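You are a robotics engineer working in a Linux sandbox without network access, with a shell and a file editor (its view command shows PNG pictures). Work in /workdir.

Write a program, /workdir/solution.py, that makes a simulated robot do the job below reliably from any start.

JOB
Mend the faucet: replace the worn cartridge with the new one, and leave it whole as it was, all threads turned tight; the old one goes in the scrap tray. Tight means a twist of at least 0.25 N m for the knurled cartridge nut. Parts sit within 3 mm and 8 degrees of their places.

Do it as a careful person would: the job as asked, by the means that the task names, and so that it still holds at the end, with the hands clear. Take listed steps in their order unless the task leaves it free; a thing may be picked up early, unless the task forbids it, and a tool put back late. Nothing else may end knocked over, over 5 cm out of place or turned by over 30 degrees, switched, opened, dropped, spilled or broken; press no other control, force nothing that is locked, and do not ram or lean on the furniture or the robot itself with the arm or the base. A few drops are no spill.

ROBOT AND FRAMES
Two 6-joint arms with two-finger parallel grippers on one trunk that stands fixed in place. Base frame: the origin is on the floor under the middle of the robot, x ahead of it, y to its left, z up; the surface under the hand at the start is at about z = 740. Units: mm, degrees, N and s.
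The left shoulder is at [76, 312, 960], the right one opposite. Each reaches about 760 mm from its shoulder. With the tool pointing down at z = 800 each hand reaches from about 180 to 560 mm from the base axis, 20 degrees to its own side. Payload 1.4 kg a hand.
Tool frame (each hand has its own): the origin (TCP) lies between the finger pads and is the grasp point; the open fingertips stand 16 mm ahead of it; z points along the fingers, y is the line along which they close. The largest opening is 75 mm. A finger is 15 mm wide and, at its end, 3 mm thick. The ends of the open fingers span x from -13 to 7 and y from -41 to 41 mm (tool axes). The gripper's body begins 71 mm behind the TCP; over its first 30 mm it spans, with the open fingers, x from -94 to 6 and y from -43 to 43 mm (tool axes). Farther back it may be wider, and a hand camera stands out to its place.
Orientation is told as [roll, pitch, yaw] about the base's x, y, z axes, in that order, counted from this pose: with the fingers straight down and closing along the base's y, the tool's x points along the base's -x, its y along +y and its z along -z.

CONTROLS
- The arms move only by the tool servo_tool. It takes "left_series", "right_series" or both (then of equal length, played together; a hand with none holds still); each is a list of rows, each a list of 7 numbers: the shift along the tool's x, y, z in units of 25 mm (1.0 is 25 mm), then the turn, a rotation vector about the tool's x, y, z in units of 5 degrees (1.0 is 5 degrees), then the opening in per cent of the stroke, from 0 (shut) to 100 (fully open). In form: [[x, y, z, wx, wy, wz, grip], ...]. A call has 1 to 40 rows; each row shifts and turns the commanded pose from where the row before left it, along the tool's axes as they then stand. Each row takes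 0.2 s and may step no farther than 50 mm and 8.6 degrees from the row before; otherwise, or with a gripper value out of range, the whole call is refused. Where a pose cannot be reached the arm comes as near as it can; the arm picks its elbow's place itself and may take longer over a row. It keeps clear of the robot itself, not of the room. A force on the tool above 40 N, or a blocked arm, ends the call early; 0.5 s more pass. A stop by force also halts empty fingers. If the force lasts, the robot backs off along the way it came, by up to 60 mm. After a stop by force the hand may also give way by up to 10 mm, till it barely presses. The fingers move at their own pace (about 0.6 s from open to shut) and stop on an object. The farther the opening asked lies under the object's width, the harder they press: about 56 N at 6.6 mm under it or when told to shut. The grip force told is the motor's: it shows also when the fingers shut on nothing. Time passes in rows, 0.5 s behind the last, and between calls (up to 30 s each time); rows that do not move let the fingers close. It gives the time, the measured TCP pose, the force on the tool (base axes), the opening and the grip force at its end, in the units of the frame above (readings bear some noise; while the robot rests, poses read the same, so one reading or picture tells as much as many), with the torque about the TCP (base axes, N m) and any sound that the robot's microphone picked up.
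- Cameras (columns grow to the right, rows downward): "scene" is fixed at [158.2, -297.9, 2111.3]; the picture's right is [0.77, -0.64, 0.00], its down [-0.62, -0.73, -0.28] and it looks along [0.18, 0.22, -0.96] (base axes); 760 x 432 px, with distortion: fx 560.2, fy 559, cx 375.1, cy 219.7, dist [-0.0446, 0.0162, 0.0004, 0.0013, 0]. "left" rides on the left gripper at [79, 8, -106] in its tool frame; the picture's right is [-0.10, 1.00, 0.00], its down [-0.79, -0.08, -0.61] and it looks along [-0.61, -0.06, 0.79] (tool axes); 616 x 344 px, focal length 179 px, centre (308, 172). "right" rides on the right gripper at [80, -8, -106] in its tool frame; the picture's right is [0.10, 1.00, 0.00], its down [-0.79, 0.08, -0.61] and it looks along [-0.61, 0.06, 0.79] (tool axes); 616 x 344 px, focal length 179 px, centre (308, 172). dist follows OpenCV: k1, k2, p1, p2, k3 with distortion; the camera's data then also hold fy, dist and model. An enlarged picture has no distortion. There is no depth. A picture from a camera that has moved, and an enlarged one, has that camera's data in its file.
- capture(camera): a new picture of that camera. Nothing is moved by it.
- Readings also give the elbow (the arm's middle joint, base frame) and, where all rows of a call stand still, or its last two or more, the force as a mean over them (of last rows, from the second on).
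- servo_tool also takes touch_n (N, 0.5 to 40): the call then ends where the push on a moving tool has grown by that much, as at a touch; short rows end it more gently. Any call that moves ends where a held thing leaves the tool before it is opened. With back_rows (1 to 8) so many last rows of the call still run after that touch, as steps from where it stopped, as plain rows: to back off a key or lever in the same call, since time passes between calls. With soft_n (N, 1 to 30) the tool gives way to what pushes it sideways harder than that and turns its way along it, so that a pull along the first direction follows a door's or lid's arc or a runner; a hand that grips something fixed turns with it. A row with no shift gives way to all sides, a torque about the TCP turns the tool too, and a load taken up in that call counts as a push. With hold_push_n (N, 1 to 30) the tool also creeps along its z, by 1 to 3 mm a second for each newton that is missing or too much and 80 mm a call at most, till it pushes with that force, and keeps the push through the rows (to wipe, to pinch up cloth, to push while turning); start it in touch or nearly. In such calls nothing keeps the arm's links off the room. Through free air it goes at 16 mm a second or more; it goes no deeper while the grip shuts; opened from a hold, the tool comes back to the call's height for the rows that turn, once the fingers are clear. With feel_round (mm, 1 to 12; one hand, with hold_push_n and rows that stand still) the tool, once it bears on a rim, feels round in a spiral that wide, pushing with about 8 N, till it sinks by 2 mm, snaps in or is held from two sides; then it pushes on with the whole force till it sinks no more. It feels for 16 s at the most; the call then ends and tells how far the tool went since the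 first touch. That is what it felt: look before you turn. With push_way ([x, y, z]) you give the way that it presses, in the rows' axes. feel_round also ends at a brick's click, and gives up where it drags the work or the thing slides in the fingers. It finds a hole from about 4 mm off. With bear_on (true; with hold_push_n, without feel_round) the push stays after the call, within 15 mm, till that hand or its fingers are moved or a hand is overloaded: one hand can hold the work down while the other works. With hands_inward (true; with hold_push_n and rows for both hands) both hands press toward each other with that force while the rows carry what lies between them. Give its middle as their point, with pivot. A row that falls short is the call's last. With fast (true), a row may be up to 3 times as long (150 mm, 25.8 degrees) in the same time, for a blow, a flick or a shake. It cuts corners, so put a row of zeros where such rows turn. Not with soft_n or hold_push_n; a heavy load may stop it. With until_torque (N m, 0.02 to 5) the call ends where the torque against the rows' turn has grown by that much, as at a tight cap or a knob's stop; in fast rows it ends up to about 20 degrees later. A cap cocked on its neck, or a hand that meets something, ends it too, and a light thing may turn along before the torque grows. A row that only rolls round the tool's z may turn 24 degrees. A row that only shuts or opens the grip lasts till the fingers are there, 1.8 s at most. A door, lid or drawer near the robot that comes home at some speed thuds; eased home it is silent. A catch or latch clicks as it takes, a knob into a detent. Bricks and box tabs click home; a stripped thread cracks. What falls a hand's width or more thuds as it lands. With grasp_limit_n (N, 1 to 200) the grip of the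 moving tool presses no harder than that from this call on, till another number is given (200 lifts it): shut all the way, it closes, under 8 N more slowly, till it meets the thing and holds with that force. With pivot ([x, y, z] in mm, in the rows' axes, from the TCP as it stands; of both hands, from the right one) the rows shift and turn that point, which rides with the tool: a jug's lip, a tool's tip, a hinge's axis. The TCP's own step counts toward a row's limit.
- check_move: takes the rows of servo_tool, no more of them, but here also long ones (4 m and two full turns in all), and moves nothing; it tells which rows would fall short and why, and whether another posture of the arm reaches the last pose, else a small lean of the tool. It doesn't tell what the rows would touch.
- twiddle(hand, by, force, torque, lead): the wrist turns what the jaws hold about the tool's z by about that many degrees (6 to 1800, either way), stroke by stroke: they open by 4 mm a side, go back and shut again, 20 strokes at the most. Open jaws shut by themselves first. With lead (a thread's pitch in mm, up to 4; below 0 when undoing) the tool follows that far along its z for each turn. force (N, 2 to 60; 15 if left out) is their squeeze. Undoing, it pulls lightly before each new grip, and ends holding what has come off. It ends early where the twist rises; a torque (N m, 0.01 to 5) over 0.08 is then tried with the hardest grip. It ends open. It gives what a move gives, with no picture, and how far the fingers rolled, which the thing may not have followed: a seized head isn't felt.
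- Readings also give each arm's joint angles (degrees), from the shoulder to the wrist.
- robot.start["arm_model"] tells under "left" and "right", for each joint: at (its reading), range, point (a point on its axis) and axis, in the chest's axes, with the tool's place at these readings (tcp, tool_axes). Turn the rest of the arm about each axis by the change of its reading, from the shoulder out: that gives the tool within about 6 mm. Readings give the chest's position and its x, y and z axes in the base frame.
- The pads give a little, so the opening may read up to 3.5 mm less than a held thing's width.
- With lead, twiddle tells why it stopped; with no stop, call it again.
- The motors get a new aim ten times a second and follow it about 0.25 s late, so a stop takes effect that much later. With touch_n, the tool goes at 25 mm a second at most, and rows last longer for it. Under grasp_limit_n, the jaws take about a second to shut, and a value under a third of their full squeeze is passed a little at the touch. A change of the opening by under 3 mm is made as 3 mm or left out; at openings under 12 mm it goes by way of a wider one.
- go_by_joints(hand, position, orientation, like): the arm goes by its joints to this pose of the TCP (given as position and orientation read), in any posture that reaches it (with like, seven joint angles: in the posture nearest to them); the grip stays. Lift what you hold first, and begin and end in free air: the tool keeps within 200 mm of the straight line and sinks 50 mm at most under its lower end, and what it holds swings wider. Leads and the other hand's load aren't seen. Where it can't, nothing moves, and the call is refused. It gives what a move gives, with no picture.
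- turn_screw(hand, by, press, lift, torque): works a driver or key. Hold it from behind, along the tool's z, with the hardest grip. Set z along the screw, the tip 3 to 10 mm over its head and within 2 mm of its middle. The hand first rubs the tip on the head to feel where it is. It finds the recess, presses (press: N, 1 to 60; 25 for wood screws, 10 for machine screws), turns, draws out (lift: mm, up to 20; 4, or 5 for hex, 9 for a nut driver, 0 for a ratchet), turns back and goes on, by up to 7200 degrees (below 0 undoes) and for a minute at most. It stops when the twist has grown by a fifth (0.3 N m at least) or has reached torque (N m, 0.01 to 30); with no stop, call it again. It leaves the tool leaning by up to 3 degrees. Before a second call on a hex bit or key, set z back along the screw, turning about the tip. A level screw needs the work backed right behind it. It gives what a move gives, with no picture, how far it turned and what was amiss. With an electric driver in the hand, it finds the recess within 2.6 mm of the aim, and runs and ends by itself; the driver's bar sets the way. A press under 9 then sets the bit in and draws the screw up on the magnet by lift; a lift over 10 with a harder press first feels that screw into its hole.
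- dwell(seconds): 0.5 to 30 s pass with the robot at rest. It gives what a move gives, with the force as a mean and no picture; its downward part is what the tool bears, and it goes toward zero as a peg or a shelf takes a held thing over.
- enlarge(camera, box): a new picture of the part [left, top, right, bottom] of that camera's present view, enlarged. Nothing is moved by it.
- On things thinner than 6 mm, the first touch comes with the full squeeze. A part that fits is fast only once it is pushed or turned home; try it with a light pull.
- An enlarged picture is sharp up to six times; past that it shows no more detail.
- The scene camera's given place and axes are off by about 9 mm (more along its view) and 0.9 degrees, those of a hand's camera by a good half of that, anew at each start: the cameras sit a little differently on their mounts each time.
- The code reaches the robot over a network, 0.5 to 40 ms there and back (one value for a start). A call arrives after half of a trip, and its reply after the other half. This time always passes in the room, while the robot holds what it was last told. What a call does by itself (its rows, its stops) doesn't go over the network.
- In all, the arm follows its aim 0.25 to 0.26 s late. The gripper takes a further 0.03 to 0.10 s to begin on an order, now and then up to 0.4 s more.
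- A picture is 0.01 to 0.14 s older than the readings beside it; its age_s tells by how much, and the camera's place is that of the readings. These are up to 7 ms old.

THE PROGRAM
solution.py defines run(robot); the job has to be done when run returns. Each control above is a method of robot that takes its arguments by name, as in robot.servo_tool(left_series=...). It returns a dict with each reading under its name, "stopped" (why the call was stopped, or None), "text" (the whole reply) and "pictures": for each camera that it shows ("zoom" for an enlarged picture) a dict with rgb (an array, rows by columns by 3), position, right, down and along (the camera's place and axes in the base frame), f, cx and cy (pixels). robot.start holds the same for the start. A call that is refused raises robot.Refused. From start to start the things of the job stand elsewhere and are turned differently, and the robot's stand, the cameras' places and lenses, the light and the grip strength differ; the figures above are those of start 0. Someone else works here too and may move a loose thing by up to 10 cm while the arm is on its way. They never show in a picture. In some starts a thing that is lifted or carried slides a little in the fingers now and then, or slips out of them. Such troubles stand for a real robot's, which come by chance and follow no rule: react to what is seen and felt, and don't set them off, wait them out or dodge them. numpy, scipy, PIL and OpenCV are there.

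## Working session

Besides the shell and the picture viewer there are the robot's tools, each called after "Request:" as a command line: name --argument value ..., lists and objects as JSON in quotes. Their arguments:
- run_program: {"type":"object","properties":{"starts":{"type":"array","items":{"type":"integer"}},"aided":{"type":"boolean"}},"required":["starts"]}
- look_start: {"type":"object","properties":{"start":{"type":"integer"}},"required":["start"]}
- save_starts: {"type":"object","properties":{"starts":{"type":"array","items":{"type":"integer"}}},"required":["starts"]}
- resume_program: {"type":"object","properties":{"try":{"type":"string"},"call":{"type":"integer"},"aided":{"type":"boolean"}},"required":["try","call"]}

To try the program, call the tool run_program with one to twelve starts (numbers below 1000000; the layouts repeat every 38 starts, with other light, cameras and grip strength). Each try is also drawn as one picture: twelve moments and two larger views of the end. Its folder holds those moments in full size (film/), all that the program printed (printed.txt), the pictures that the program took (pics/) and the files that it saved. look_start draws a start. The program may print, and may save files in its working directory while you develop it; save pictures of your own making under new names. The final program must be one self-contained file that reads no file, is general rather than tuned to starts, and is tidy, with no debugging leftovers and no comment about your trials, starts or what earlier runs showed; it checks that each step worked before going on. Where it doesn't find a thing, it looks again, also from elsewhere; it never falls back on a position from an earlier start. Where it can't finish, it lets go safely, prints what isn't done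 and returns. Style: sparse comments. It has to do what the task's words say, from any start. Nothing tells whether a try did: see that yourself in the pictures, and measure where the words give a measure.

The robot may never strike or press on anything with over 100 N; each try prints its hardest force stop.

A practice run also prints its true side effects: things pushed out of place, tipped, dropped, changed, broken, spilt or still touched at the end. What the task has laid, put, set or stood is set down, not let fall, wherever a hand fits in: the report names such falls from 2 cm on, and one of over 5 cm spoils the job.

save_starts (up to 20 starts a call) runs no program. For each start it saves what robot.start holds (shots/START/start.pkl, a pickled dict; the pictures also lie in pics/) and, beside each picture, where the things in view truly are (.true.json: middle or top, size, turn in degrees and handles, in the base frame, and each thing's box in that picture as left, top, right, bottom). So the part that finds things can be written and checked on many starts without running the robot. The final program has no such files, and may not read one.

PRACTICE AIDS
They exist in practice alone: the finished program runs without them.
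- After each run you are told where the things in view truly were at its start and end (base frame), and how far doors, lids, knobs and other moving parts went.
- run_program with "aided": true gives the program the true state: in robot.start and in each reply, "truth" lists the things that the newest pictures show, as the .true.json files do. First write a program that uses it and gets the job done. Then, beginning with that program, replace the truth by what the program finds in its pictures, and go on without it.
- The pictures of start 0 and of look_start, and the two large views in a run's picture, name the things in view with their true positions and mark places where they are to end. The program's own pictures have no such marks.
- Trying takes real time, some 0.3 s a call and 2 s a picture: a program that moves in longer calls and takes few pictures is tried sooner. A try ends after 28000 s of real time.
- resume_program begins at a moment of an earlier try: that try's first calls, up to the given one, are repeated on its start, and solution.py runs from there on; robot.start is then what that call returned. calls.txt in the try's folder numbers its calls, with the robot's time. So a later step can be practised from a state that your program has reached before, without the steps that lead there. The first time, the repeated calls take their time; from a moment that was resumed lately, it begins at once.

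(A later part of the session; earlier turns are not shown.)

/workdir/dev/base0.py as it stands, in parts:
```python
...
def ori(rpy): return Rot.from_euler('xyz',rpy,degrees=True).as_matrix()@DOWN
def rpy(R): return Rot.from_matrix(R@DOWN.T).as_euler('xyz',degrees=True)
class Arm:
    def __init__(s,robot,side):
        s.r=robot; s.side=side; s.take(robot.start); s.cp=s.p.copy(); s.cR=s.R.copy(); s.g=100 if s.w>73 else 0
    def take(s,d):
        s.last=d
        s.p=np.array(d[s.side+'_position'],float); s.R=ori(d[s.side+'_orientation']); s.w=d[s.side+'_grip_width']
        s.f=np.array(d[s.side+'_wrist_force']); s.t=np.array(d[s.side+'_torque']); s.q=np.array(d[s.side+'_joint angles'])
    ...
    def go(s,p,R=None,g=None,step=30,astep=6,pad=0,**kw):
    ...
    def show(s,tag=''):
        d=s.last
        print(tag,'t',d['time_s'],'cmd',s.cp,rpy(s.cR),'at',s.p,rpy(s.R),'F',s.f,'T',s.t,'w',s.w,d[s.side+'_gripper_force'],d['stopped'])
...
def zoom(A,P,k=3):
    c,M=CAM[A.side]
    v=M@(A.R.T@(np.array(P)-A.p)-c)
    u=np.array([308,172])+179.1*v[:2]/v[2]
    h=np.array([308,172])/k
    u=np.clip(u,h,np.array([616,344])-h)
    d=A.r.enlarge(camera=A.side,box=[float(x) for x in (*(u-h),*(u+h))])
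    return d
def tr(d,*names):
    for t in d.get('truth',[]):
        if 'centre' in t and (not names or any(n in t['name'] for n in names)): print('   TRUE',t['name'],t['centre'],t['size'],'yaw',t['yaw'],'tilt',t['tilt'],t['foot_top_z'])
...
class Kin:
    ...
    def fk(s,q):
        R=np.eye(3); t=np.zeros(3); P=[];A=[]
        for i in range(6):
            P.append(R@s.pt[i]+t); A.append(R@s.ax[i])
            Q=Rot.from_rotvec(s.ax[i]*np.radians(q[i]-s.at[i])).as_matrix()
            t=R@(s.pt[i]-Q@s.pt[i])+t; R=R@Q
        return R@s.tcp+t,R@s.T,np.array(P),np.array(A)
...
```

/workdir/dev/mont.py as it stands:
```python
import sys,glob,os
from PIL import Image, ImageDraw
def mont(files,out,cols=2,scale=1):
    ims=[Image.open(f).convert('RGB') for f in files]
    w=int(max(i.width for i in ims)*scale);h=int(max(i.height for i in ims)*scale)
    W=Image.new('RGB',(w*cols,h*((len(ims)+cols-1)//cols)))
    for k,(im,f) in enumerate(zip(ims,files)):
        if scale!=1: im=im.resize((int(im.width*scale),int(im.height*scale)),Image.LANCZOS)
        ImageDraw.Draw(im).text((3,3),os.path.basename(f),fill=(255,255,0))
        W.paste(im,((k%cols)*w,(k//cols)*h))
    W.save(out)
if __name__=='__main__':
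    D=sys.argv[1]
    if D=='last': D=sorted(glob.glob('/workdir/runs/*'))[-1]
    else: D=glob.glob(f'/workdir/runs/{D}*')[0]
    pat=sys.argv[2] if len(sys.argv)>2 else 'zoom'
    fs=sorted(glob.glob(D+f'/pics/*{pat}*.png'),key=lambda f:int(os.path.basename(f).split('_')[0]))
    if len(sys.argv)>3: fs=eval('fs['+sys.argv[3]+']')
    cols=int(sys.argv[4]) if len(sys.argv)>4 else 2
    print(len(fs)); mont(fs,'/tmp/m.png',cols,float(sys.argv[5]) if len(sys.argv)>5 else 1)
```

View /tmp/m.png

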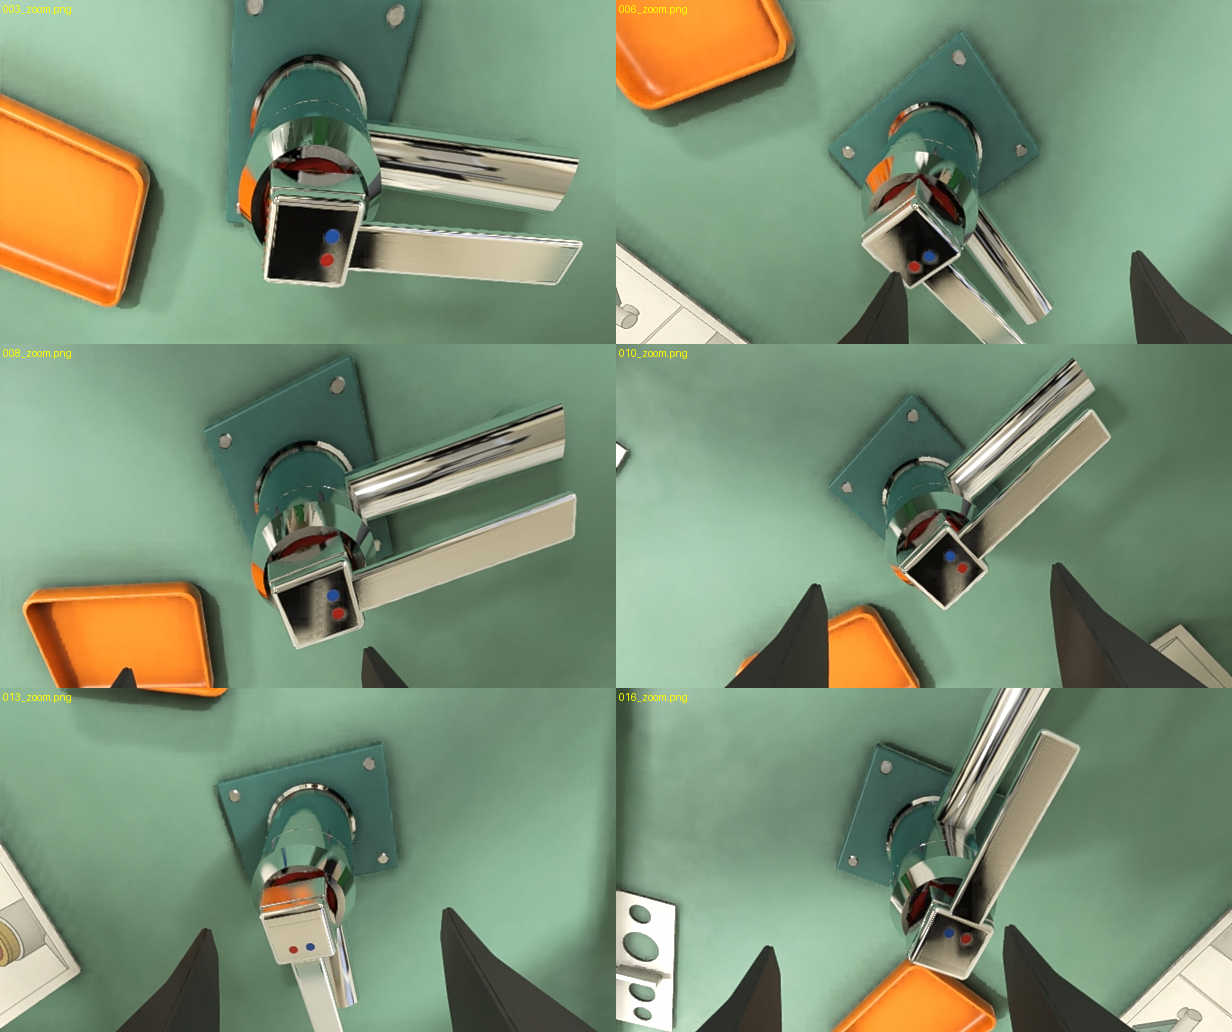

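```bash
cd /workdir; cat > dev/cal1.py <<'E'
import sys,pickle,cv2,numpy as np
sys.path.insert(0,'/workdir/dev')
from base0 import *
from scipy import ndimage as ndi
def blobs(rgb):
    im=cv2.GaussianBlur(rgb.astype(np.float32),(0,0),0.7)+4
    r,g,b=im[...,0],im[...,1],im[...,2]
    out={}
    red=(r>1.8*g)&(r>1.8*b)&(r>110)&(g<1.4*b); blue=(b>1.6*r)&(b>1.3*g)&(b>100)
    grey=(r/g>0.72)
    teal=(r/g<0.66)&(b/g>0.85)
    for nm,m in (('red',red),('blue',blue),('screw',grey)):
        n,lab,st,c=cv2.connectedComponentsWithStats(m.astype(np.uint8))
        L=[]
        for i in range(1,n):
            x,y,w,h,a=st[i]
            if a<25 or a>450 or a<0.6*w*h or max(w,h)>1.7*min(w,h): continue
            if x==0 or y==0 or x+w>=rgb.shape[1] or y+h>=rgb.shape[0]: continue
            if nm=='screw':
                mm=(lab==i); ring=ndi.binary_dilation(mm,iterations=5)&~ndi.binary_dilation(mm,iterations=2)
                if teal[ring].mean()<0.8: continue
            L.append(c[i]+0.5)
        out[nm]=np.array(L).reshape(-1,2)
    return out
def ray(pic,u):
    d=np.array(pic['along'])+np.array(pic['right'])*(u[0]-pic['cx'])/pic['f']+np.array(pic['down'])*(u[1]-pic['cy'])/pic['f']
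    return d/np.linalg.norm(d)
def onz(pic,u,z):
    d=ray(pic,u); return pic['position']+d*(z-pic['position'][2])/d[2]
if __name__=='__main__':
  for D in ('005_start5','005_start6'):
    st,log=pickle.load(open(f'/workdir/runs/{D}/cal.pkl','rb'))
    for d,pic in log[:12]:
        B=blobs(pic['rgb'])
        print(d['left_orientation'],[list(np.round(onz(pic,u,749)[:2]-[425,230]).astype(int).tolist()) for u in B['screw']],[np.round(onz(pic,u,882)[:2]-[425,230]).tolist() for u in B['red']],[np.round(onz(pic,u,882)[:2]-[425,230]).tolist() for u in B['blue']])
E
python3 dev/cal1.py
```

```text
[-8.5, -10.7, 11.2] [] [[1.0, 8.0]] [[-6.0, 8.0]]
[1.7, 1.8, 61.8] [] [[-2.0, 10.0]] [[-10.0, 10.0]]
[-5.5, -5.7, -16.6] [] [[0.0, 9.0]] [[-7.0, 9.0]]
[4.4, 6.9, -36.8] [] [[2.0, 13.0]] [[-6.0, 13.0]]
[-4.1, 1.3, 83.5] [] [[-1.0, 6.0]] [[-9.0, 5.0]]
[-1.0, -1.2, -63.1] [] [[5.0, 12.0]] [[-3.0, 12.0]]
[9.6, 3.8, -27.1] [] [[4.0, 14.0]] [[-4.0, 14.0]]
[2.1, 2.2, 72.3] [] [[-1.0, 9.0], [138.0, -12.0]] [[-9.0, 9.0]]
[-7.1, 4.5, 62.4] [] [[0.0, 9.0]] [[-7.0, 8.0]]
[8.0, 10.0, 62.6] [] [[-4.0, 8.0]] [[-12.0, 7.0]]
[6.4, -2.7, 41.5] [] [[-2.0, 10.0]] [[-10.0, 10.0]]
[-2.0, -3.8, -52.9] [] [[5.0, 12.0]] [[-3.0, 12.0]]
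[-8.5, -10.4, 11.3] [] [[6.0, 9.0]] [[-2.0, 9.0]]
[1.7, 1.7, 61.9] [] [[2.0, 10.0]] [[-6.0, 10.0]]
[-5.7, -5.6, -16.6] [] [[6.0, 7.0]] [[-2.0, 7.0]]
[4.4, 7.0, -36.8] [] [[6.0, 9.0]] [[-2.0, 9.0]]
[-3.8, 1.2, 83.7] [[46, -36]] [[2.0, 6.0]] [[-7.0, 6.0]]
[-1.0, -1.2, -63.0] [] [[10.0, 6.0]] [[2.0, 6.0]]
[9.7, 3.4, -26.8] [] [[7.0, 11.0]] [[-1.0, 11.0]]
[2.3, 2.5, 72.5] [] [[2.0, 10.0]] [[-6.0, 9.0]]
[-7.2, 4.7, 62.4] [] [[3.0, 10.0]] [[-5.0, 10.0]]
[7.8, 9.6, 62.6] [[40, -33]] [[-2.0, 7.0]] [[-10.0, 7.0]]
[6.7, -2.4, 41.2] [[-45, -34]] [[2.0, 9.0]] [[-7.0, 9.0]]
[-2.1, -3.8, -52.8] [] [[9.0, 8.0]] [[1.0, 8.0]]
```

```bash
cd /workdir; cat > /tmp/b.py <<'E'
import pickle,cv2,numpy as np
from PIL import Image
rows=[]
for D in ('005_start5','005_start6'):
    st,log=pickle.load(open(f'/workdir/runs/{D}/cal.pkl','rb'))
    im=log[4][1]['rgb'][30:230,190:430]
    f=cv2.GaussianBlur(im.astype(np.float32),(0,0),0.7)+4
    a=f[...,0]/f[...,1]; b=f[...,2]/f[...,1]
    print(a[60,60:200:10].round(2), b[60,60:200:10].round(2),a[5,::20].round(2),b[5,::20].round(2))
    g=lambda x:np.repeat(np.clip(x,0,255).astype(np.uint8)[...,None],3,2)
    rows.append(np.hstack([im,g((a-0.3)*350),g((b-0.6)*500)]))
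Image.fromarray(cv2.resize(np.vstack(rows),None,fx=2,fy=2,interpolation=cv2.INTER_CUBIC)).save('/tmp/m.png')
E
python3 /tmp/b.py
```

```text
[0.78 0.73 0.67 0.65 0.65 0.67 0.68 0.68 0.68 0.7  0.7  0.69 0.68 0.69] [0.81 0.83 0.87 0.87 0.87 0.89 0.88 0.88 0.89 0.89 0.89 0.89 0.9  0.88] [0.81 0.81 0.81 0.82 0.81 0.82 0.82 0.82 0.81 0.82 0.82 0.82] [0.82 0.82 0.82 0.82 0.82 0.82 0.82 0.82 0.81 0.82 0.82 0.82]
[0.63 0.63 0.63 0.64 0.64 0.65 0.65 0.65 0.66 0.66 0.64 0.65 0.65 0.65] [0.9  0.9  0.89 0.89 0.9  0.9  0.9  0.9  0.9  0.9  0.9  0.9  0.9  0.89] [0.77 0.78 0.78 0.78 0.78 0.78 0.77 0.77 0.78 0.79 0.78 0.77] [0.82 0.82 0.82 0.83 0.83 0.83 0.83 0.83 0.83 0.83 0.83 0.82]
```

View /tmp/m.png

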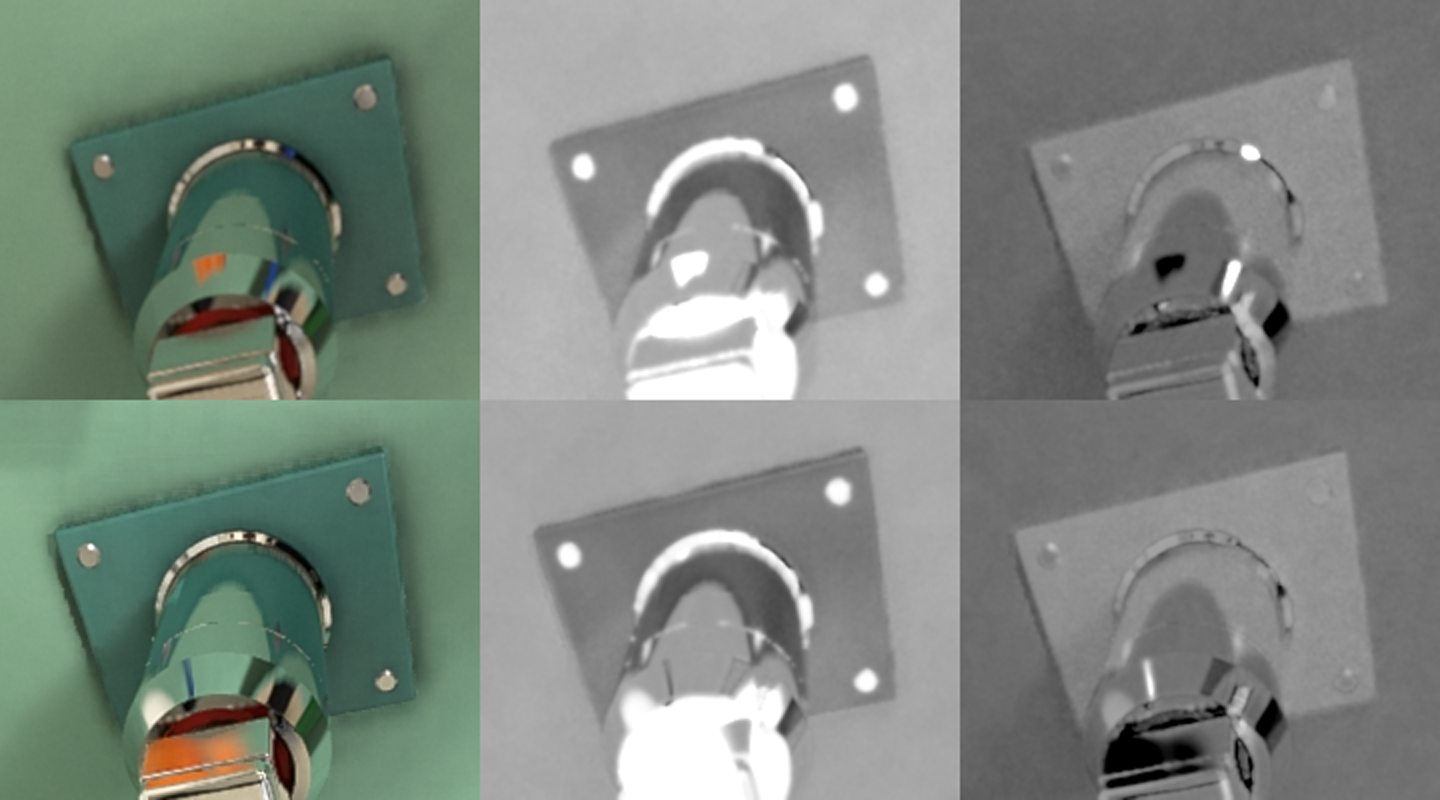

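```bash
cd /workdir; cat > dev/cal2.py <<'E'
import sys,pickle,cv2,numpy as np
sys.path.insert(0,'/workdir/dev')
from base0 import *
from cal1 import blobs,onz,ray
from scipy import ndimage as ndi
from scipy.optimize import least_squares
def screws(rgb):
    im=cv2.GaussianBlur(rgb.astype(np.float32),(0,0),0.7)+4
    a=im[...,0]/im[...,1]
    base=np.median(a)
    m=(a>base+0.04)
    n,lab,st,c=cv2.connectedComponentsWithStats(m.astype(np.uint8)); L=[]
    for i in range(1,n):
        x,y,w,h,ar=st[i]
        if ar<25 or ar>450 or ar<0.65*w*h or max(w,h)>1.4*min(w,h): continue
        if x<2 or y<2 or x+w>=rgb.shape[1]-2 or y+h>=rgb.shape[0]-2: continue
        mm=(lab==i); ring=ndi.binary_dilation(mm,iterations=5)&~ndi.binary_dilation(mm,iterations=2)
        if (a[ring]<base-0.05).mean()<0.9: continue
        L.append(c[i]+0.5)
    return np.array(L).reshape(-1,2)
def load(D,F):
    st,log=pickle.load(open(f'/workdir/runs/{D}/cal.pkl','rb'))
    obs=[]
    for d,pic in log:
        B=blobs(pic['rgb']); o={}
        for u in screws(pic['rgb']):
            P=onz(pic,u,749)[:2]-F
            k=(int(P[0]>0),int(P[1]>0))
            if np.linalg.norm(np.abs(P)-[45,30])<22: o[k[0]*2+k[1]]=u
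        for k,nm in ((4,'red'),(5,'blue')):
            for u in B[nm]:
                if np.linalg.norm(onz(pic,u,882)[:2]-F-[0,8])<18: o[k]=u
        obs.append((d,pic,o))
    return st,obs
if __name__=='__main__':
    data=[load(D,np.array([425,230])) for D in ('005_start5','005_start6')]
    pickle.dump(data,open('/tmp/caldata.pkl','wb'))
    for st,obs in data: print([len(o[2]) for o in obs])
E
python3 dev/cal2.py
cat > dev/cal3.py <<'E'
import sys,pickle,cv2,numpy as np
sys.path.insert(0,'/workdir/dev')
from base0 import *
from scipy.optimize import least_squares
data=pickle.load(open('/tmp/caldata.pkl','rb'))
F=np.array([425,230,0.])
def pts(g):
    sx,sy,sz,dx,dy,dz=g
    return F+np.array([[-sx,-sy,sz],[-sx,sy,sz],[sx,-sy,sz],[sx,sy,sz],[dx,dy,dz],[-dx,dy,dz]])
def cam(K,d,pic,x,mode):
    q=np.array(d['left_joint angles'])[[0,1,3,4,5,6]]
    p0,R0,P,A=K.fk(q)
    pr=np.array(d['left_position']);Rr=ori(d['left_orientation'])
    dq=x[:6].copy()
    if mode>=1:
        com=p0+R0@[-30,0,-110]
        tau=np.array([A[i]@np.cross(com-P[i],[0,0,-1.]) for i in range(6)])
        dq=dq+x[12:18]*tau/100
    if mode>=2:
        dq=dq+x[18:24]*np.tanh(tau/5)
    p1,R1,_,_=K.fk(q+dq)
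    dR=R1@R0.T
    Rt=dR@Rr; pt=pr+p1-p0
    C=np.array([pic['right'],pic['down'],pic['along']]).T
    ct=Rr.T@(pic['position']-pr); Ct=Rr.T@C
    return pt+Rt@(ct+x[6:9]), Rt@Rot.from_rotvec(x[9:12],degrees=True).as_matrix()@Ct, pt-pr, Rot.from_matrix(dR).as_rotvec(degrees=True)
for mode in (0,1,2):
    N=24
    Ks=[Kin(st,'left') for st,_ in data]
    def res(x):
        X=pts(x[:6]); r=[]
        for j,(st,obs) in enumerate(data):
            xx=x[6+j*N:6+(j+1)*N]
            for d,pic,o in obs:
                c,C,_,_=cam(Ks[j],d,pic,xx,mode)
                for k,u in o.items():
                    v=C.T@(X[k]-c); r+=list((pic['f']*v[:2]/v[2]+[pic['cx'],pic['cy']]-u))
            r+=list(xx/np.r_[[3]*6,[4]*3,[0.6]*3,[2]*6,[2]*6]*0.5)
        r.append((x[2]-749)/2)
        return np.array(r)
    x0=np.r_[45,30,749,4,8,882,np.zeros(2*N)]
    s=least_squares(res,x0,loss='soft_l1')
    print('mode',mode,'rms',np.sqrt(np.mean(s.fun**2)),np.median(np.abs(s.fun)),s.x[:6])
    for j in range(2):
        xx=s.x[6+j*N:6+(j+1)*N]; print(' dq',xx[:6],'cam',xx[6:12],'comp',xx[12:18],'back',xx[18:])
        for d,pic,o in data[j][1][:4]: print('    ',cam(Ks[j],d,pic,xx,mode)[2:])
E
time python3 dev/cal3.py
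```

```text
[2, 5, 4, 4, 5, 4, 4, 5, 5, 5, 5, 5, 5, 5, 4, 4, 4, 5, 5, 4, 5, 4, 5, 4, 5, 5, 4, 4, 5, 5]
[3, 5, 4, 4, 5, 4, 4, 5, 5, 5, 5, 5, 5, 5, 5, 4, 4, 5, 5, 4, 6, 4, 5, 4, 5, 5, 4, 4, 5, 5]
mode 0 rms 1.7398527678471027 0.9068135426525146 [ 46.78  33.34 721.28   4.17   7.86 863.43]
 dq [ 0.05  0.52  4.02 -4.64  0.08 -2.39] cam [  1.3   -5.08 -12.48  -0.06   0.38   0.25] comp [ 0.  0. -0.  0.  0.  0.] back [-0. -0.  0. -0. -0. -0.]
     (array([  0.16,   1.62, -21.27]), array([ 0.56, -0.37, -2.36]))
     (array([ -2.38,   0.88, -20.61]), array([-0.02, -0.13, -2.44]))
     (array([  1.09,   1.53, -21.25]), array([ 0.22, -0.4 , -2.41]))
     (array([  2.76,   0.86, -21.22]), array([-0.07,  0.2 , -2.42]))
 dq [-0.04  1.39  2.76 -3.05  0.63 -1.14] cam [ 4.11 -4.42 -7.72  0.28 -0.05  0.31] comp [0. 0. 0. 0. 0. 0.] back [0. 0. 0. 0. 0. 0.]
     (array([ -0.52,   3.  , -21.72]), array([ 0.99,  0.88, -0.95]))
     (array([ -2.33,   2.51, -20.07]), array([ 0.61,  1.06, -1.14]))
     (array([  0.03,   3.  , -20.92]), array([ 0.92,  0.79, -1.05]))
     (array([  1.53,   2.5 , -20.08]), array([ 0.86,  1.02, -1.16]))
mode 1 rms 1.2200901077653161 0.6297047443326278 [ 46.97  33.44 729.36   4.16   7.07 872.5 ]
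 dq [ 0.31  2.65  0.82 -1.89  0.34 -2.  ] cam [ 0.96 -4.54 -9.56 -0.03  0.64  0.35] comp [-0.   -0.65  0.29  0.44  1.12  3.09] back [-0. -0.  0. -0. -0. -0.]
     (array([-0.13,  0.63, -8.24]), array([ 0.84, -0.38, -2.22]))
     (array([-1.03,  0.39, -9.86]), array([ 0.41,  0.04, -2.32]))
     (array([ 1.1 ,  0.47, -8.55]), array([ 0.5 , -0.45, -2.29]))
     (array([ 2.64, -0.67, -8.23]), array([ 0.03, -0.07, -2.28]))
 dq [ 0.2   6.26 -1.1  -0.33  0.9  -0.8 ] cam [ 4.55 -3.89 -7.19  0.42 -0.13  0.27] comp [-0.   -1.3   0.52  0.23 -0.41 10.71] back [0. 0. 0. 0. 0. 0.]
     (array([ -0.62,   1.93, -10.05]), array([ 1.21,  0.99, -1.01]))
     (array([ -0.86,   1.59, -12.14]), array([ 0.86,  1.74, -1.  ]))
     (array([  0.29,   1.96, -10.15]), array([ 1.21,  0.99, -1.06]))
     (array([ 1.79,  1.49, -8.61]), array([ 1.2 ,  0.93, -0.97]))
mode 2 rms 1.2060928024842414 0.6106372221093181 [ 47.    33.48 726.72   4.16   7.13 870.15]
 dq [ 0.28  1.72  0.29 -2.11  0.3  -1.98] cam [ 0.98 -4.46 -8.24 -0.05  0.69  0.39] comp [-0.   -0.6   0.53  0.97  1.94  0.08] back [ 0.    0.75  0.13 -0.1  -0.09  0.58]
     (array([-0.28,  0.79, -9.35]), array([ 0.82, -0.36, -2.34]))
     (array([ -1.06,   0.46, -10.49]), array([ 0.39,  0.01, -2.23]))
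     (array([ 1.  ,  0.53, -9.42]), array([ 0.44, -0.43, -2.37]))
     (array([ 2.95, -0.81, -9.  ]), array([-0.04, -0.17, -2.14]))
 dq [ 0.17  4.43 -0.96 -0.61  0.86 -0.84] cam [ 4.53 -3.96 -6.2   0.41 -0.09  0.26] comp [ 0.   -1.25  0.72  0.24  0.02  0.09] back [ 0.    1.72 -0.42 -0.02 -0.04  0.91]
     (array([ -0.62,   2.15, -11.59]), array([ 1.21,  1.  , -1.16]))
     (array([ -0.83,   1.7 , -13.23]), array([ 0.84,  1.73, -0.98]))
     (array([  0.37,   2.1 , -11.48]), array([ 1.17,  0.99, -1.18]))
     (array([ 1.99,  1.44, -9.83]), array([ 1.15,  0.92, -0.9 ]))
real	1m0.046s
user	1m4.541s
sys	0m0.076s
```

```bash
cd /workdir; cat dev/base0.py > solution.py; cat >> solution.py <<'E'
def run(robot):
    L=Arm(robot,'left'); K=Kin(robot.start,'left'); Rr=Arm(robot,'right')
    L.go([400,60,860],ori([0,0,0]))
    for g in (100,40,0):
        L.go(L.cp,g=g,pad=3)
        robot.enlarge(camera='left',box=[230,140,386,227])
    L.go(L.cp,g=100,pad=3)
    Rr.go([330,-250,900],ori([0,0,60]))
    Rr.go([380,-150,840],ori([0,0,90])@Rot.from_euler('y',30,degrees=True).as_matrix())
    zoom(Rr,L.p+[0,0,30],2)
    zoom(Rr,L.p+[0,0,10],5)
    L.go(L.cp,ori([0,0,45]),g=0,pad=3)
    zoom(Rr,L.p+[0,0,10],5)
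E
```

```text
(no output)
```

Request:
run_program --starts '[5]' --aided true

```text
start 5: the program ran to its end; ended at 16 s after 14 calls; force stops 0; side effects: none; picture: runs/006_start5/film.png
truly, at the start (base frame, mm): new cartridge middle [315.0, 111.0, 778.0], turned 149.0 degrees; heat limit ring middle [425.0, 230.0, 848.0], turned -180.0 degrees; faucet lever middle [425.0, 266.0, 872.0], turned -180.0 degrees; faucet dome middle [425.0, 230.0, 842.0], turned -180.0 degrees; scrap tray top [453.0, -28.0, 744.0], turned -166.0 degrees; bleach cup middle [180.0, 240.0, 756.0], turned -82.0 degrees; scrap tray middle [453.0, -28.0, 751.0], turned -166.0 degrees; cup cover middle [240.0, 40.0, 749.0], turned -86.0 degrees
truly, at the end (base frame, mm): new cartridge middle [315.0, 111.0, 778.0], turned 149.0 degrees; faucet lever middle [425.0, 266.0, 872.0], turned -180.0 degrees; faucet dome middle [425.0, 230.0, 842.0], turned -180.0 degrees; scrap tray top [453.0, -28.0, 744.0], turned -166.0 degrees; scrap tray middle [453.0, -28.0, 751.0], turned -166.0 degrees; cup cover middle [240.0, 40.0, 749.0], turned -86.0 degrees; bleach cup middle [180.0, 240.0, 756.0], turned -82.0 degrees; leaflet middle [796.0, 102.0, 873.0], turned -74.0 degrees
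 t 2.6 cmd [400.  60. 860.] [0. 0. 0.] at [398.2  62.8 863.3] [-0.2 -0.3 -0.1] F [-6.1  4.6 -0.4] T [-0.06 -0.02 -0.04] w 75.1 0.1 None
 t 3.9 cmd [400.  60. 860.] [0. 0. 0.] at [399.3  61.9 863.2] [-0.3 -0.4 -0.2] F [-3.8  2.3 -0.2] T [-0.05  0.03 -0.04] w 75.1 0.0 None
 t 5.7 cmd [400.  60. 860.] [0. 0. 0.] at [399.7  61.3 863.4] [-0.3 -0.4 -0.3] F [-2.4  2.  -0.4] T [-0.04  0.   -0.05] w 30.2 0.1 None
 t 7.2 cmd [400.  60. 860.] [0. 0. 0.] at [399.8  61.3 863.4] [-0.3 -0.4 -0.3] F [-3.1  2.5 -0.4] T [ 0.    0.   -0.01] w 0.0 41.3 None
 t 9.0 cmd [400.  60. 860.] [0. 0. 0.] at [399.8  61.2 863.3] [-0.3 -0.4 -0.3] F [-2.2  2.9 -0.1] T [-0.03  0.    0.  ] w 74.5 0.1 None
 t 11.5 cmd [ 330. -250.  900.] [ 0.  0. 60.] at [ 332.2 -251.7  899.6] [ 0.2  0.2 59.2] F [ 1.5 -0.9  0.2] T [ 0.06 -0.01 -0.04] w 75.1 0.0 None
 t 13.4 cmd [ 380. -150.  840.] [-0. 30. 90.] at [ 369.3 -170.6  851.6] [-1.5 23.5 82.9] F [-2.5 -2.9 -0.4] T [ 0.06 -0.01 -0.04] w 75.1 0.1 None
 t 16.2 cmd [400.  60. 860.] [ 0.  0. 45.] at [398.6  59.7 856.6] [ 0.6  0.2 44.5] F [ 4.4 -2.  -0.5] T [ 0.03  0.02 -0.03] w 0.0 39.8 None
```

```bash
cd /workdir; python3 dev/mont.py last zoom
```

```text
6
```

View /tmp/m.png

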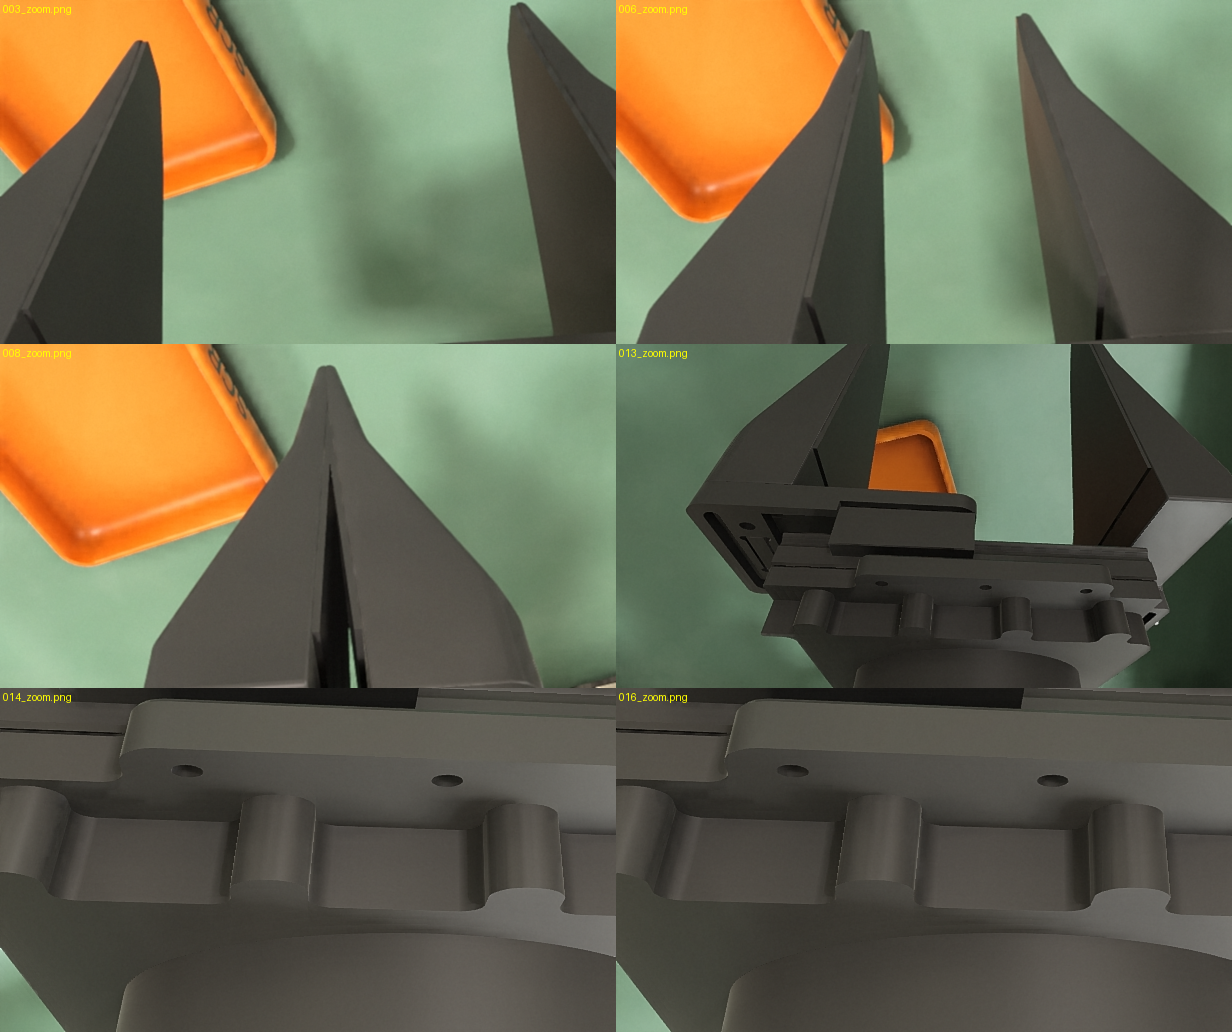

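```bash
cd /workdir; cat dev/base0.py > solution.py; cat >> solution.py <<'E'
def run(robot):
    L=Arm(robot,'left'); K=Kin(robot.start,'left'); Rr=Arm(robot,'right')
    L.go([400,60,860],ori([0,0,0]),g=0)
    Rr.go([350,-200,870],ori([0,0,80])@Rot.from_euler('y',-50,degrees=True).as_matrix())
    Rr.go([390,-100,840],ori([0,0,90])@Rot.from_euler('y',-62,degrees=True).as_matrix())
    zoom(Rr,L.p+[0,0,30],2)
    zoom(Rr,L.p+[0,0,10],5)
    L.go(L.cp,ori([0,0,45]),g=60,pad=3)
    zoom(Rr,L.p+[0,0,10],4)
    L.go(L.cp,ori([0,0,85]),g=30,pad=3)
    zoom(Rr,L.p+[0,0,10],4)
E
```

```text
(no output)
```

Request:
run_program --starts '[5]' --aided true

```text
start 5: the program ran to its end; ended at 14 s after 9 calls; force stops 0; side effects: none; picture: runs/007_start5/film.png
truly, at the start (base frame, mm): new cartridge middle [315.0, 111.0, 778.0], turned 149.0 degrees; heat limit ring middle [425.0, 230.0, 848.0], turned -180.0 degrees; faucet lever middle [425.0, 266.0, 872.0], turned -180.0 degrees; faucet dome middle [425.0, 230.0, 842.0], turned -180.0 degrees; scrap tray top [453.0, -28.0, 744.0], turned -166.0 degrees; bleach cup middle [180.0, 240.0, 756.0], turned -82.0 degrees; scrap tray middle [453.0, -28.0, 751.0], turned -166.0 degrees; cup cover middle [240.0, 40.0, 749.0], turned -86.0 degrees
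truly, at the end (base frame, mm): new cartridge middle [315.0, 111.0, 778.0], turned 149.0 degrees; faucet lever middle [425.0, 266.0, 872.0], turned -180.0 degrees; faucet dome middle [425.0, 230.0, 842.0], turned -180.0 degrees; worn cartridge middle [425.0, 231.0, 840.0], turned -180.0 degrees; scrap tray top [453.0, -28.0, 744.0], turned -166.0 degrees; scrap tray middle [453.0, -28.0, 751.0], turned -166.0 degrees; cup cover middle [240.0, 40.0, 749.0], turned -86.0 degrees; bleach cup middle [180.0, 240.0, 756.0], turned -82.0 degrees; leaflet middle [796.0, 102.0, 873.0], turned -74.0 degrees
 t 2.6 cmd [400.  60. 860.] [0. 0. 0.] at [398.8  61.8 863.4] [-0.2 -0.2 -0.3] F [-5.6  4.7 -0.5] T [-0.02 -0.01 -0.05] w 0.0 41.8 None
 t 6.3 cmd [ 350. -200.  870.] [  0. -50.  80.] at [ 352.7 -200.5  872.2] [ -1.1 -49.5  80.6] F [1.1 0.2 1.1] T [-0.05  0.05 -0.04] w 75.1 0.1 None
 t 7.6 cmd [ 390. -100.  840.] [ -0. -62.  90.] at [ 388.3 -103.4  839.3] [ -0.3 -61.4  89.7] F [-2.8 -0.9  1.2] T [-0.07  0.01  0.01] w 75.1 0.1 None
 t 11.3 cmd [400.  60. 860.] [ 0.  0. 45.] at [399.  59. 857.] [ 0.5  0.2 44.2] F [ 3.8 -2.7  0.2] T [-0.03  0.   -0.04] w 44.8 0.1 None
 t 13.8 cmd [400.  60. 860.] [ 0.  0. 85.] at [400.6  60.7 856.8] [ 0.6 -0.2 84.6] F [ 2.  -1.7  0.2] T [ 0.   -0.02 -0.04] w 22.7 0.1 None
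```

```bash
cd /workdir; python3 dev/mont.py last zoom
```

```text
4
```

View /tmp/m.png

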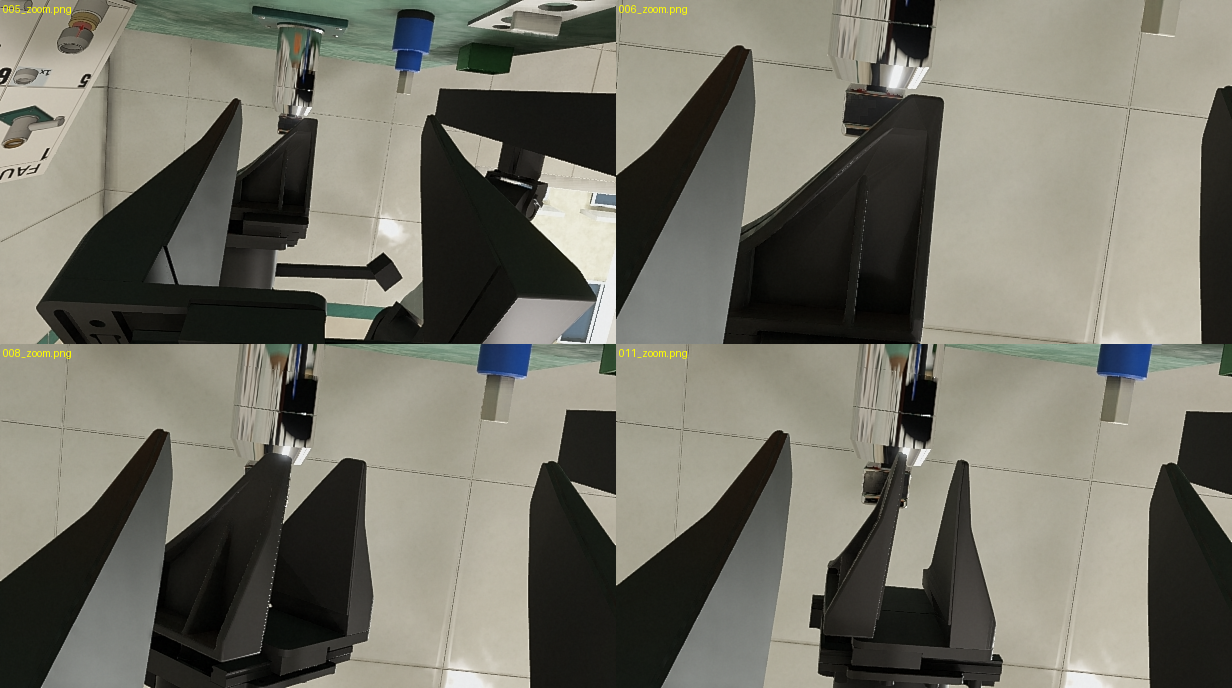

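```bash
cd /workdir; cat >> dev/base0.py <<'E'
def fine(A,p,R=None,n=3,tol=0.6):
    R=A.cR if R is None else R
    p=np.array(p,float)
    A.go(p,R)
    for i in range(n):
        e=p-A.p; er=Rot.from_matrix(R@A.R.T).as_rotvec()
        if np.linalg.norm(e)<tol: break
        A.go(A.cp+e*0.8,Rot.from_rotvec(er*0.7).as_matrix()@A.cR)
def sync(A):
    A.cp=A.p.copy(); A.cR=A.R.copy()
def side(Rr,P):
    Rr.go([350,-200,870],ori([0,0,80])@Rot.from_euler('y',-50,degrees=True).as_matrix())
    Rr.go(np.array(P)+[-30,-200,0],ori([0,0,80])@Rot.from_euler('y',-55,degrees=True).as_matrix())
def extra(d):
    keys=('time_s','left_','right_','chest','left joints','right joints')
    print('   TXT',[l for l in d['text'].split('\n') if not l.startswith(keys)])
E
cat dev/base0.py > solution.py; cat >> solution.py <<'E'
def run(robot):
    L=Arm(robot,'left'); K=Kin(robot.start,'left'); Rr=Arm(robot,'right')
    F=np.array([425,230,0.])
    side(Rr,F+[0,0,850])
    L.go([400,380,900],ori([0,0,0]),g=0)
    L.go([400,380,790])
    d=L.go([400,380,740],step=3,touch_n=8); extra(d)
    d=L.go(L.cp); extra(d)
    d=L.go(L.cp+[0,0,20]); extra(d)
    sync(L)
    L.go(L.cp+[0,0,150],g=70)
    R=ori([-0.5,0,92.3])
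    L.go(F+[0,0,930],R)
    fine(L,F+[0,0,905],R)
    zoom(L,F+[0,0,850],3)
    zoom(Rr,F+[0,0,850],5)
E
```

```text
(no output)
```

Request:
run_program --starts '[5]' --aided true

```text
start 5: the program ran to its end; ended at 24 s after 15 calls; force stops 0; side effects: none; picture: runs/008_start5/film.png
truly, at the start (base frame, mm): new cartridge middle [315.0, 111.0, 778.0], turned 149.0 degrees; heat limit ring middle [425.0, 230.0, 848.0], turned -180.0 degrees; faucet lever middle [425.0, 266.0, 872.0], turned -180.0 degrees; faucet dome middle [425.0, 230.0, 842.0], turned -180.0 degrees; scrap tray top [453.0, -28.0, 744.0], turned -166.0 degrees; bleach cup middle [180.0, 240.0, 756.0], turned -82.0 degrees; scrap tray middle [453.0, -28.0, 751.0], turned -166.0 degrees; cup cover middle [240.0, 40.0, 749.0], turned -86.0 degrees
truly, at the end (base frame, mm): new cartridge middle [315.0, 111.0, 778.0], turned 149.0 degrees; heat limit ring middle [425.0, 230.0, 848.0], turned -180.0 degrees; faucet lever middle [425.0, 266.0, 872.0], turned -180.0 degrees; faucet dome middle [425.0, 230.0, 842.0], turned -180.0 degrees; worn cartridge middle [425.0, 231.0, 840.0], turned -180.0 degrees; scrap tray top [453.0, -28.0, 744.0], turned -166.0 degrees; scrap tray middle [453.0, -28.0, 751.0], turned -166.0 degrees; cup cover middle [240.0, 40.0, 749.0], turned -86.0 degrees; bleach cup middle [180.0, 240.0, 756.0], turned -82.0 degrees; leaflet middle [796.0, 102.0, 873.0], turned -74.0 degrees
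 t 3.8 cmd [ 350. -200.  870.] [  0. -50.  80.] at [ 353.2 -199.6  872.3] [ -1.  -49.6  80.4] F [-0.8  1.4  0.9] T [-0.08 -0.01 -0.06] w 75.1 0.0 None
 t 5.9 cmd [395.  30. 850.] [  0. -55.  80.] at [389.9  27.3 851.8] [  0.4 -54.9  79.7] F [-2.3 -3.1  0.2] T [0.01 0.03 0.04] w 75.1 0.0 None
 t 7.8 cmd [400. 380. 900.] [0. 0. 0.] at [396.1 377.6 901.3] [0.6 0.1 0.1] F [-4.  -1.3 -2.1] T [0.06 0.02 0.05] w 0.0 43.2 None
 t 9.2 cmd [400. 380. 790.] [0. 0. 0.] at [402.8 380.5 795.2] [ 0.8 -1.   0.1] F [1.9 0.1 0.2] T [0.04 0.1  0.01] w 0.0 42.3 None
 t 13.4 cmd [400. 380. 740.] [0. 0. 0.] at [403.  380.8 755.6] [ 0.8 -0.7  0.1] F [-1.   1.   1.8] T [-0.03 -0.01 -0.01] w 0.0 42.7 stopped in row 17 (left hand): the force on the tool changed by as much as was asked; the commanded pose now lies on the row's line, as far along as the tool got
   TXT ["stopped in row 17 (left hand): the force on the tool changed by as much as was asked; the commanded pose now lies on the row's line, as far along as the tool got"]
 t 14.1 cmd [400. 380. 740.] [0. 0. 0.] at [402.  380.2 755.6] [ 0.6 -0.5  0.1] F [-1.  -1.5  0.1] T [ 0.04 -0.03 -0.01] w 0.0 42.9 None
   TXT []
 t 14.8 cmd [400. 380. 760.] [0. 0. 0.] at [393.7 378.5 767.4] [0.3 1.3 0.1] F [ 0.2 -0.7 -2.7] T [ 0.01 -0.05  0.  ] w 0.0 43.6 None
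   TXT []
 t 16.4 cmd [393.7 378.5 917.4] [0.3 1.3 0.1] at [395.6 382.9 919.4] [0.4 1.  0.3] F [-2.9 -0.9 -1.8] T [ 0.05 -0.03  0.04] w 52.9 0.1 None
 t 20.2 cmd [425. 230. 930.] [-0.5  0.  92.3] at [427.4 233.5 937.3] [-1.3  0.5 91.9] F [ 1.2  1.6 -0.7] T [-0.06 -0.01 -0.03] w 52.9 0.2 None
 t 20.9 cmd [425. 230. 905.] [-0.5  0.  92.3] at [429.3 232.  920.2] [-2.4  0.7 92. ] F [1.2 1.4 1.9] T [-0.01  0.08 -0.06] w 52.9 0.1 None
 t 21.9 cmd [421.56 228.4  892.84] [ 0.83 -0.5  92.5 ] at [425.4 230.8 907.7] [-1.   0.1 92.2] F [-3.  1.  0.] T [-0.07 -0.01 -0.02] w 52.9 0.0 None
 t 22.6 cmd [421.24 227.76 890.68] [ 1.18 -0.57 92.56] at [425.6 229.9 906.6] [-1.   0.1 92.2] F [0.5 0.3 2.7] T [-0.03  0.05 -0.04] w 52.9 0.0 None
 t 23.4 cmd [420.76 227.84 889.4 ] [ 1.53 -0.64 92.63] at [425.2 230.1 903.2] [-0.5  0.1 92.1] F [2.6 0.9 1.4] T [0.   0.05 0.01] w 52.9 0.0 None
```

```bash
cd /workdir; python3 dev/mont.py last zoom; head -12 $(ls -d runs/* | tail -1)/printed.txt
```

```text
2
 t 3.8 cmd [ 350. -200.  870.] [  0. -50.  80.] at [ 353.2 -199.6  872.3] [ -1.  -49.6  80.4] F [-0.8  1.4  0.9] T [-0.08 -0.01 -0.06] w 75.1 0.0 None
 t 5.9 cmd [395.  30. 850.] [  0. -55.  80.] at [389.9  27.3 851.8] [  0.4 -54.9  79.7] F [-2.3 -3.1  0.2] T [0.01 0.03 0.04] w 75.1 0.0 None
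 t 7.8 cmd [400. 380. 900.] [0. 0. 0.] at [396.1 377.6 901.3] [0.6 0.1 0.1] F [-4.  -1.3 -2.1] T [0.06 0.02 0.05] w 0.0 43.2 None
 t 9.2 cmd [400. 380. 790.] [0. 0. 0.] at [402.8 380.5 795.2] [ 0.8 -1.   0.1] F [1.9 0.1 0.2] T [0.04 0.1  0.01] w 0.0 42.3 None
 t 13.4 cmd [400. 380. 740.] [0. 0. 0.] at [403.  380.8 755.6] [ 0.8 -0.7  0.1] F [-1.   1.   1.8] T [-0.03 -0.01 -0.01] w 0.0 42.7 stopped in row 17 (left hand): the force on the tool changed by as much as was asked; the commanded pose now lies on the row's line, as far along as the tool got
   TXT ["stopped in row 17 (left hand): the force on the tool changed by as much as was asked; the commanded pose now lies on the row's line, as far along as the tool got"]
 t 14.1 cmd [400. 380. 740.] [0. 0. 0.] at [402.  380.2 755.6] [ 0.6 -0.5  0.1] F [-1.  -1.5  0.1] T [ 0.04 -0.03 -0.01] w 0.0 42.9 None
   TXT []
 t 14.8 cmd [400. 380. 760.] [0. 0. 0.] at [393.7 378.5 767.4] [0.3 1.3 0.1] F [ 0.2 -0.7 -2.7] T [ 0.01 -0.05  0.  ] w 0.0 43.6 None
   TXT []
 t 16.4 cmd [393.7 378.5 917.4] [0.3 1.3 0.1] at [395.6 382.9 919.4] [0.4 1.  0.3] F [-2.9 -0.9 -1.8] T [ 0.05 -0.03  0.04] w 52.9 0.1 None
 t 20.2 cmd [425. 230. 930.] [-0.5  0.  92.3] at [427.4 233.5 937.3] [-1.3  0.5 91.9] F [ 1.2  1.6 -0.7] T [-0.06 -0.01 -0.03] w 52.9 0.2 None
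```

View /tmp/m.png

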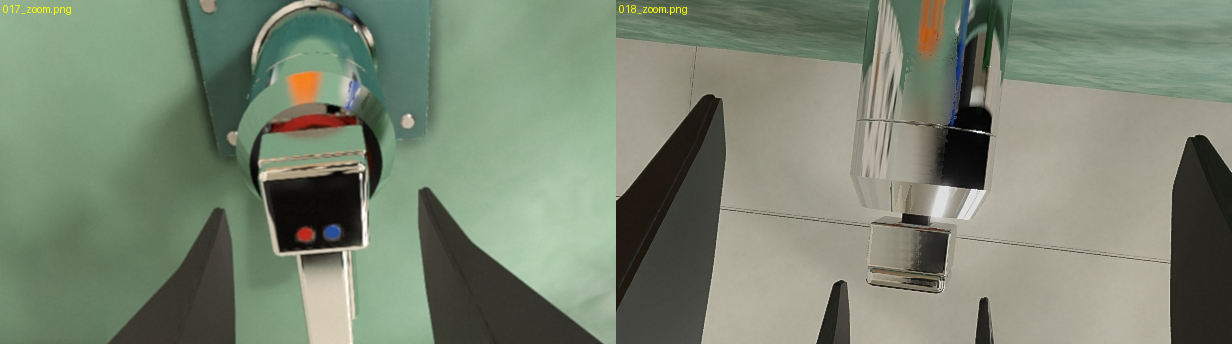

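```bash
cd /workdir; python3 - <<'E'
s=open('dev/base0.py').read()
s=s.replace("s.take(robot.start); s.cp","s.take(robot.start if side+'_position' in robot.start else robot.dwell(seconds=0.5)); s.cp").replace("s.g=100 if s.w>73 else 0","s.g=min(100,s.w/0.75) if s.last[side+'_gripper_force']<3 else 0")
s+='''
def jump(A,p,R):
    d=A.r.go_by_joints(hand=A.side,position=[float(x) for x in p],orientation=[float(x) for x in rpy(R)],like=[float(x) for x in A.q])
    A.take(d); A.cp=np.array(p,float); A.cR=R; A.show('jump'); return d
'''
open('dev/base0.py','w').write(s)
E
cat dev/base0.py > solution.py; cat >> solution.py <<'E'
def run(robot):
    L=Arm(robot,'left'); Rr=Arm(robot,'right')
    F=np.array([425,230,0.])
    R=ori([-0.5,0,92.3])
    d=robot.check_move(left_series=[[0,0,0,0,0,0,70]]); print(d)
    d=robot.check_move(left_series=[[0,0,-10,0,0,0,70]]); print(d)
    d=jump(L,F+[0,0,905],R); extra(d)
    L.go(F+[0,0,878],step=6)
    fine(L,F+[0,0,878],R)
    zoom(L,F+[0,0,850],3)
    zoom(Rr,F+[0,0,850],5)
    d=L.go(L.cp,g=0); extra(d)
    zoom(L,F+[0,0,850],3)
    for i in range(8):
        d=L.go(L.cp+[0,0,5],step=2.5); extra(d)
    d=zoom(L,F+[0,0,850],3); tr(d,'faucet','ring','worn','nut')
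    zoom(Rr,F+[0,0,870],5)
E
```

```text
(no output)
```

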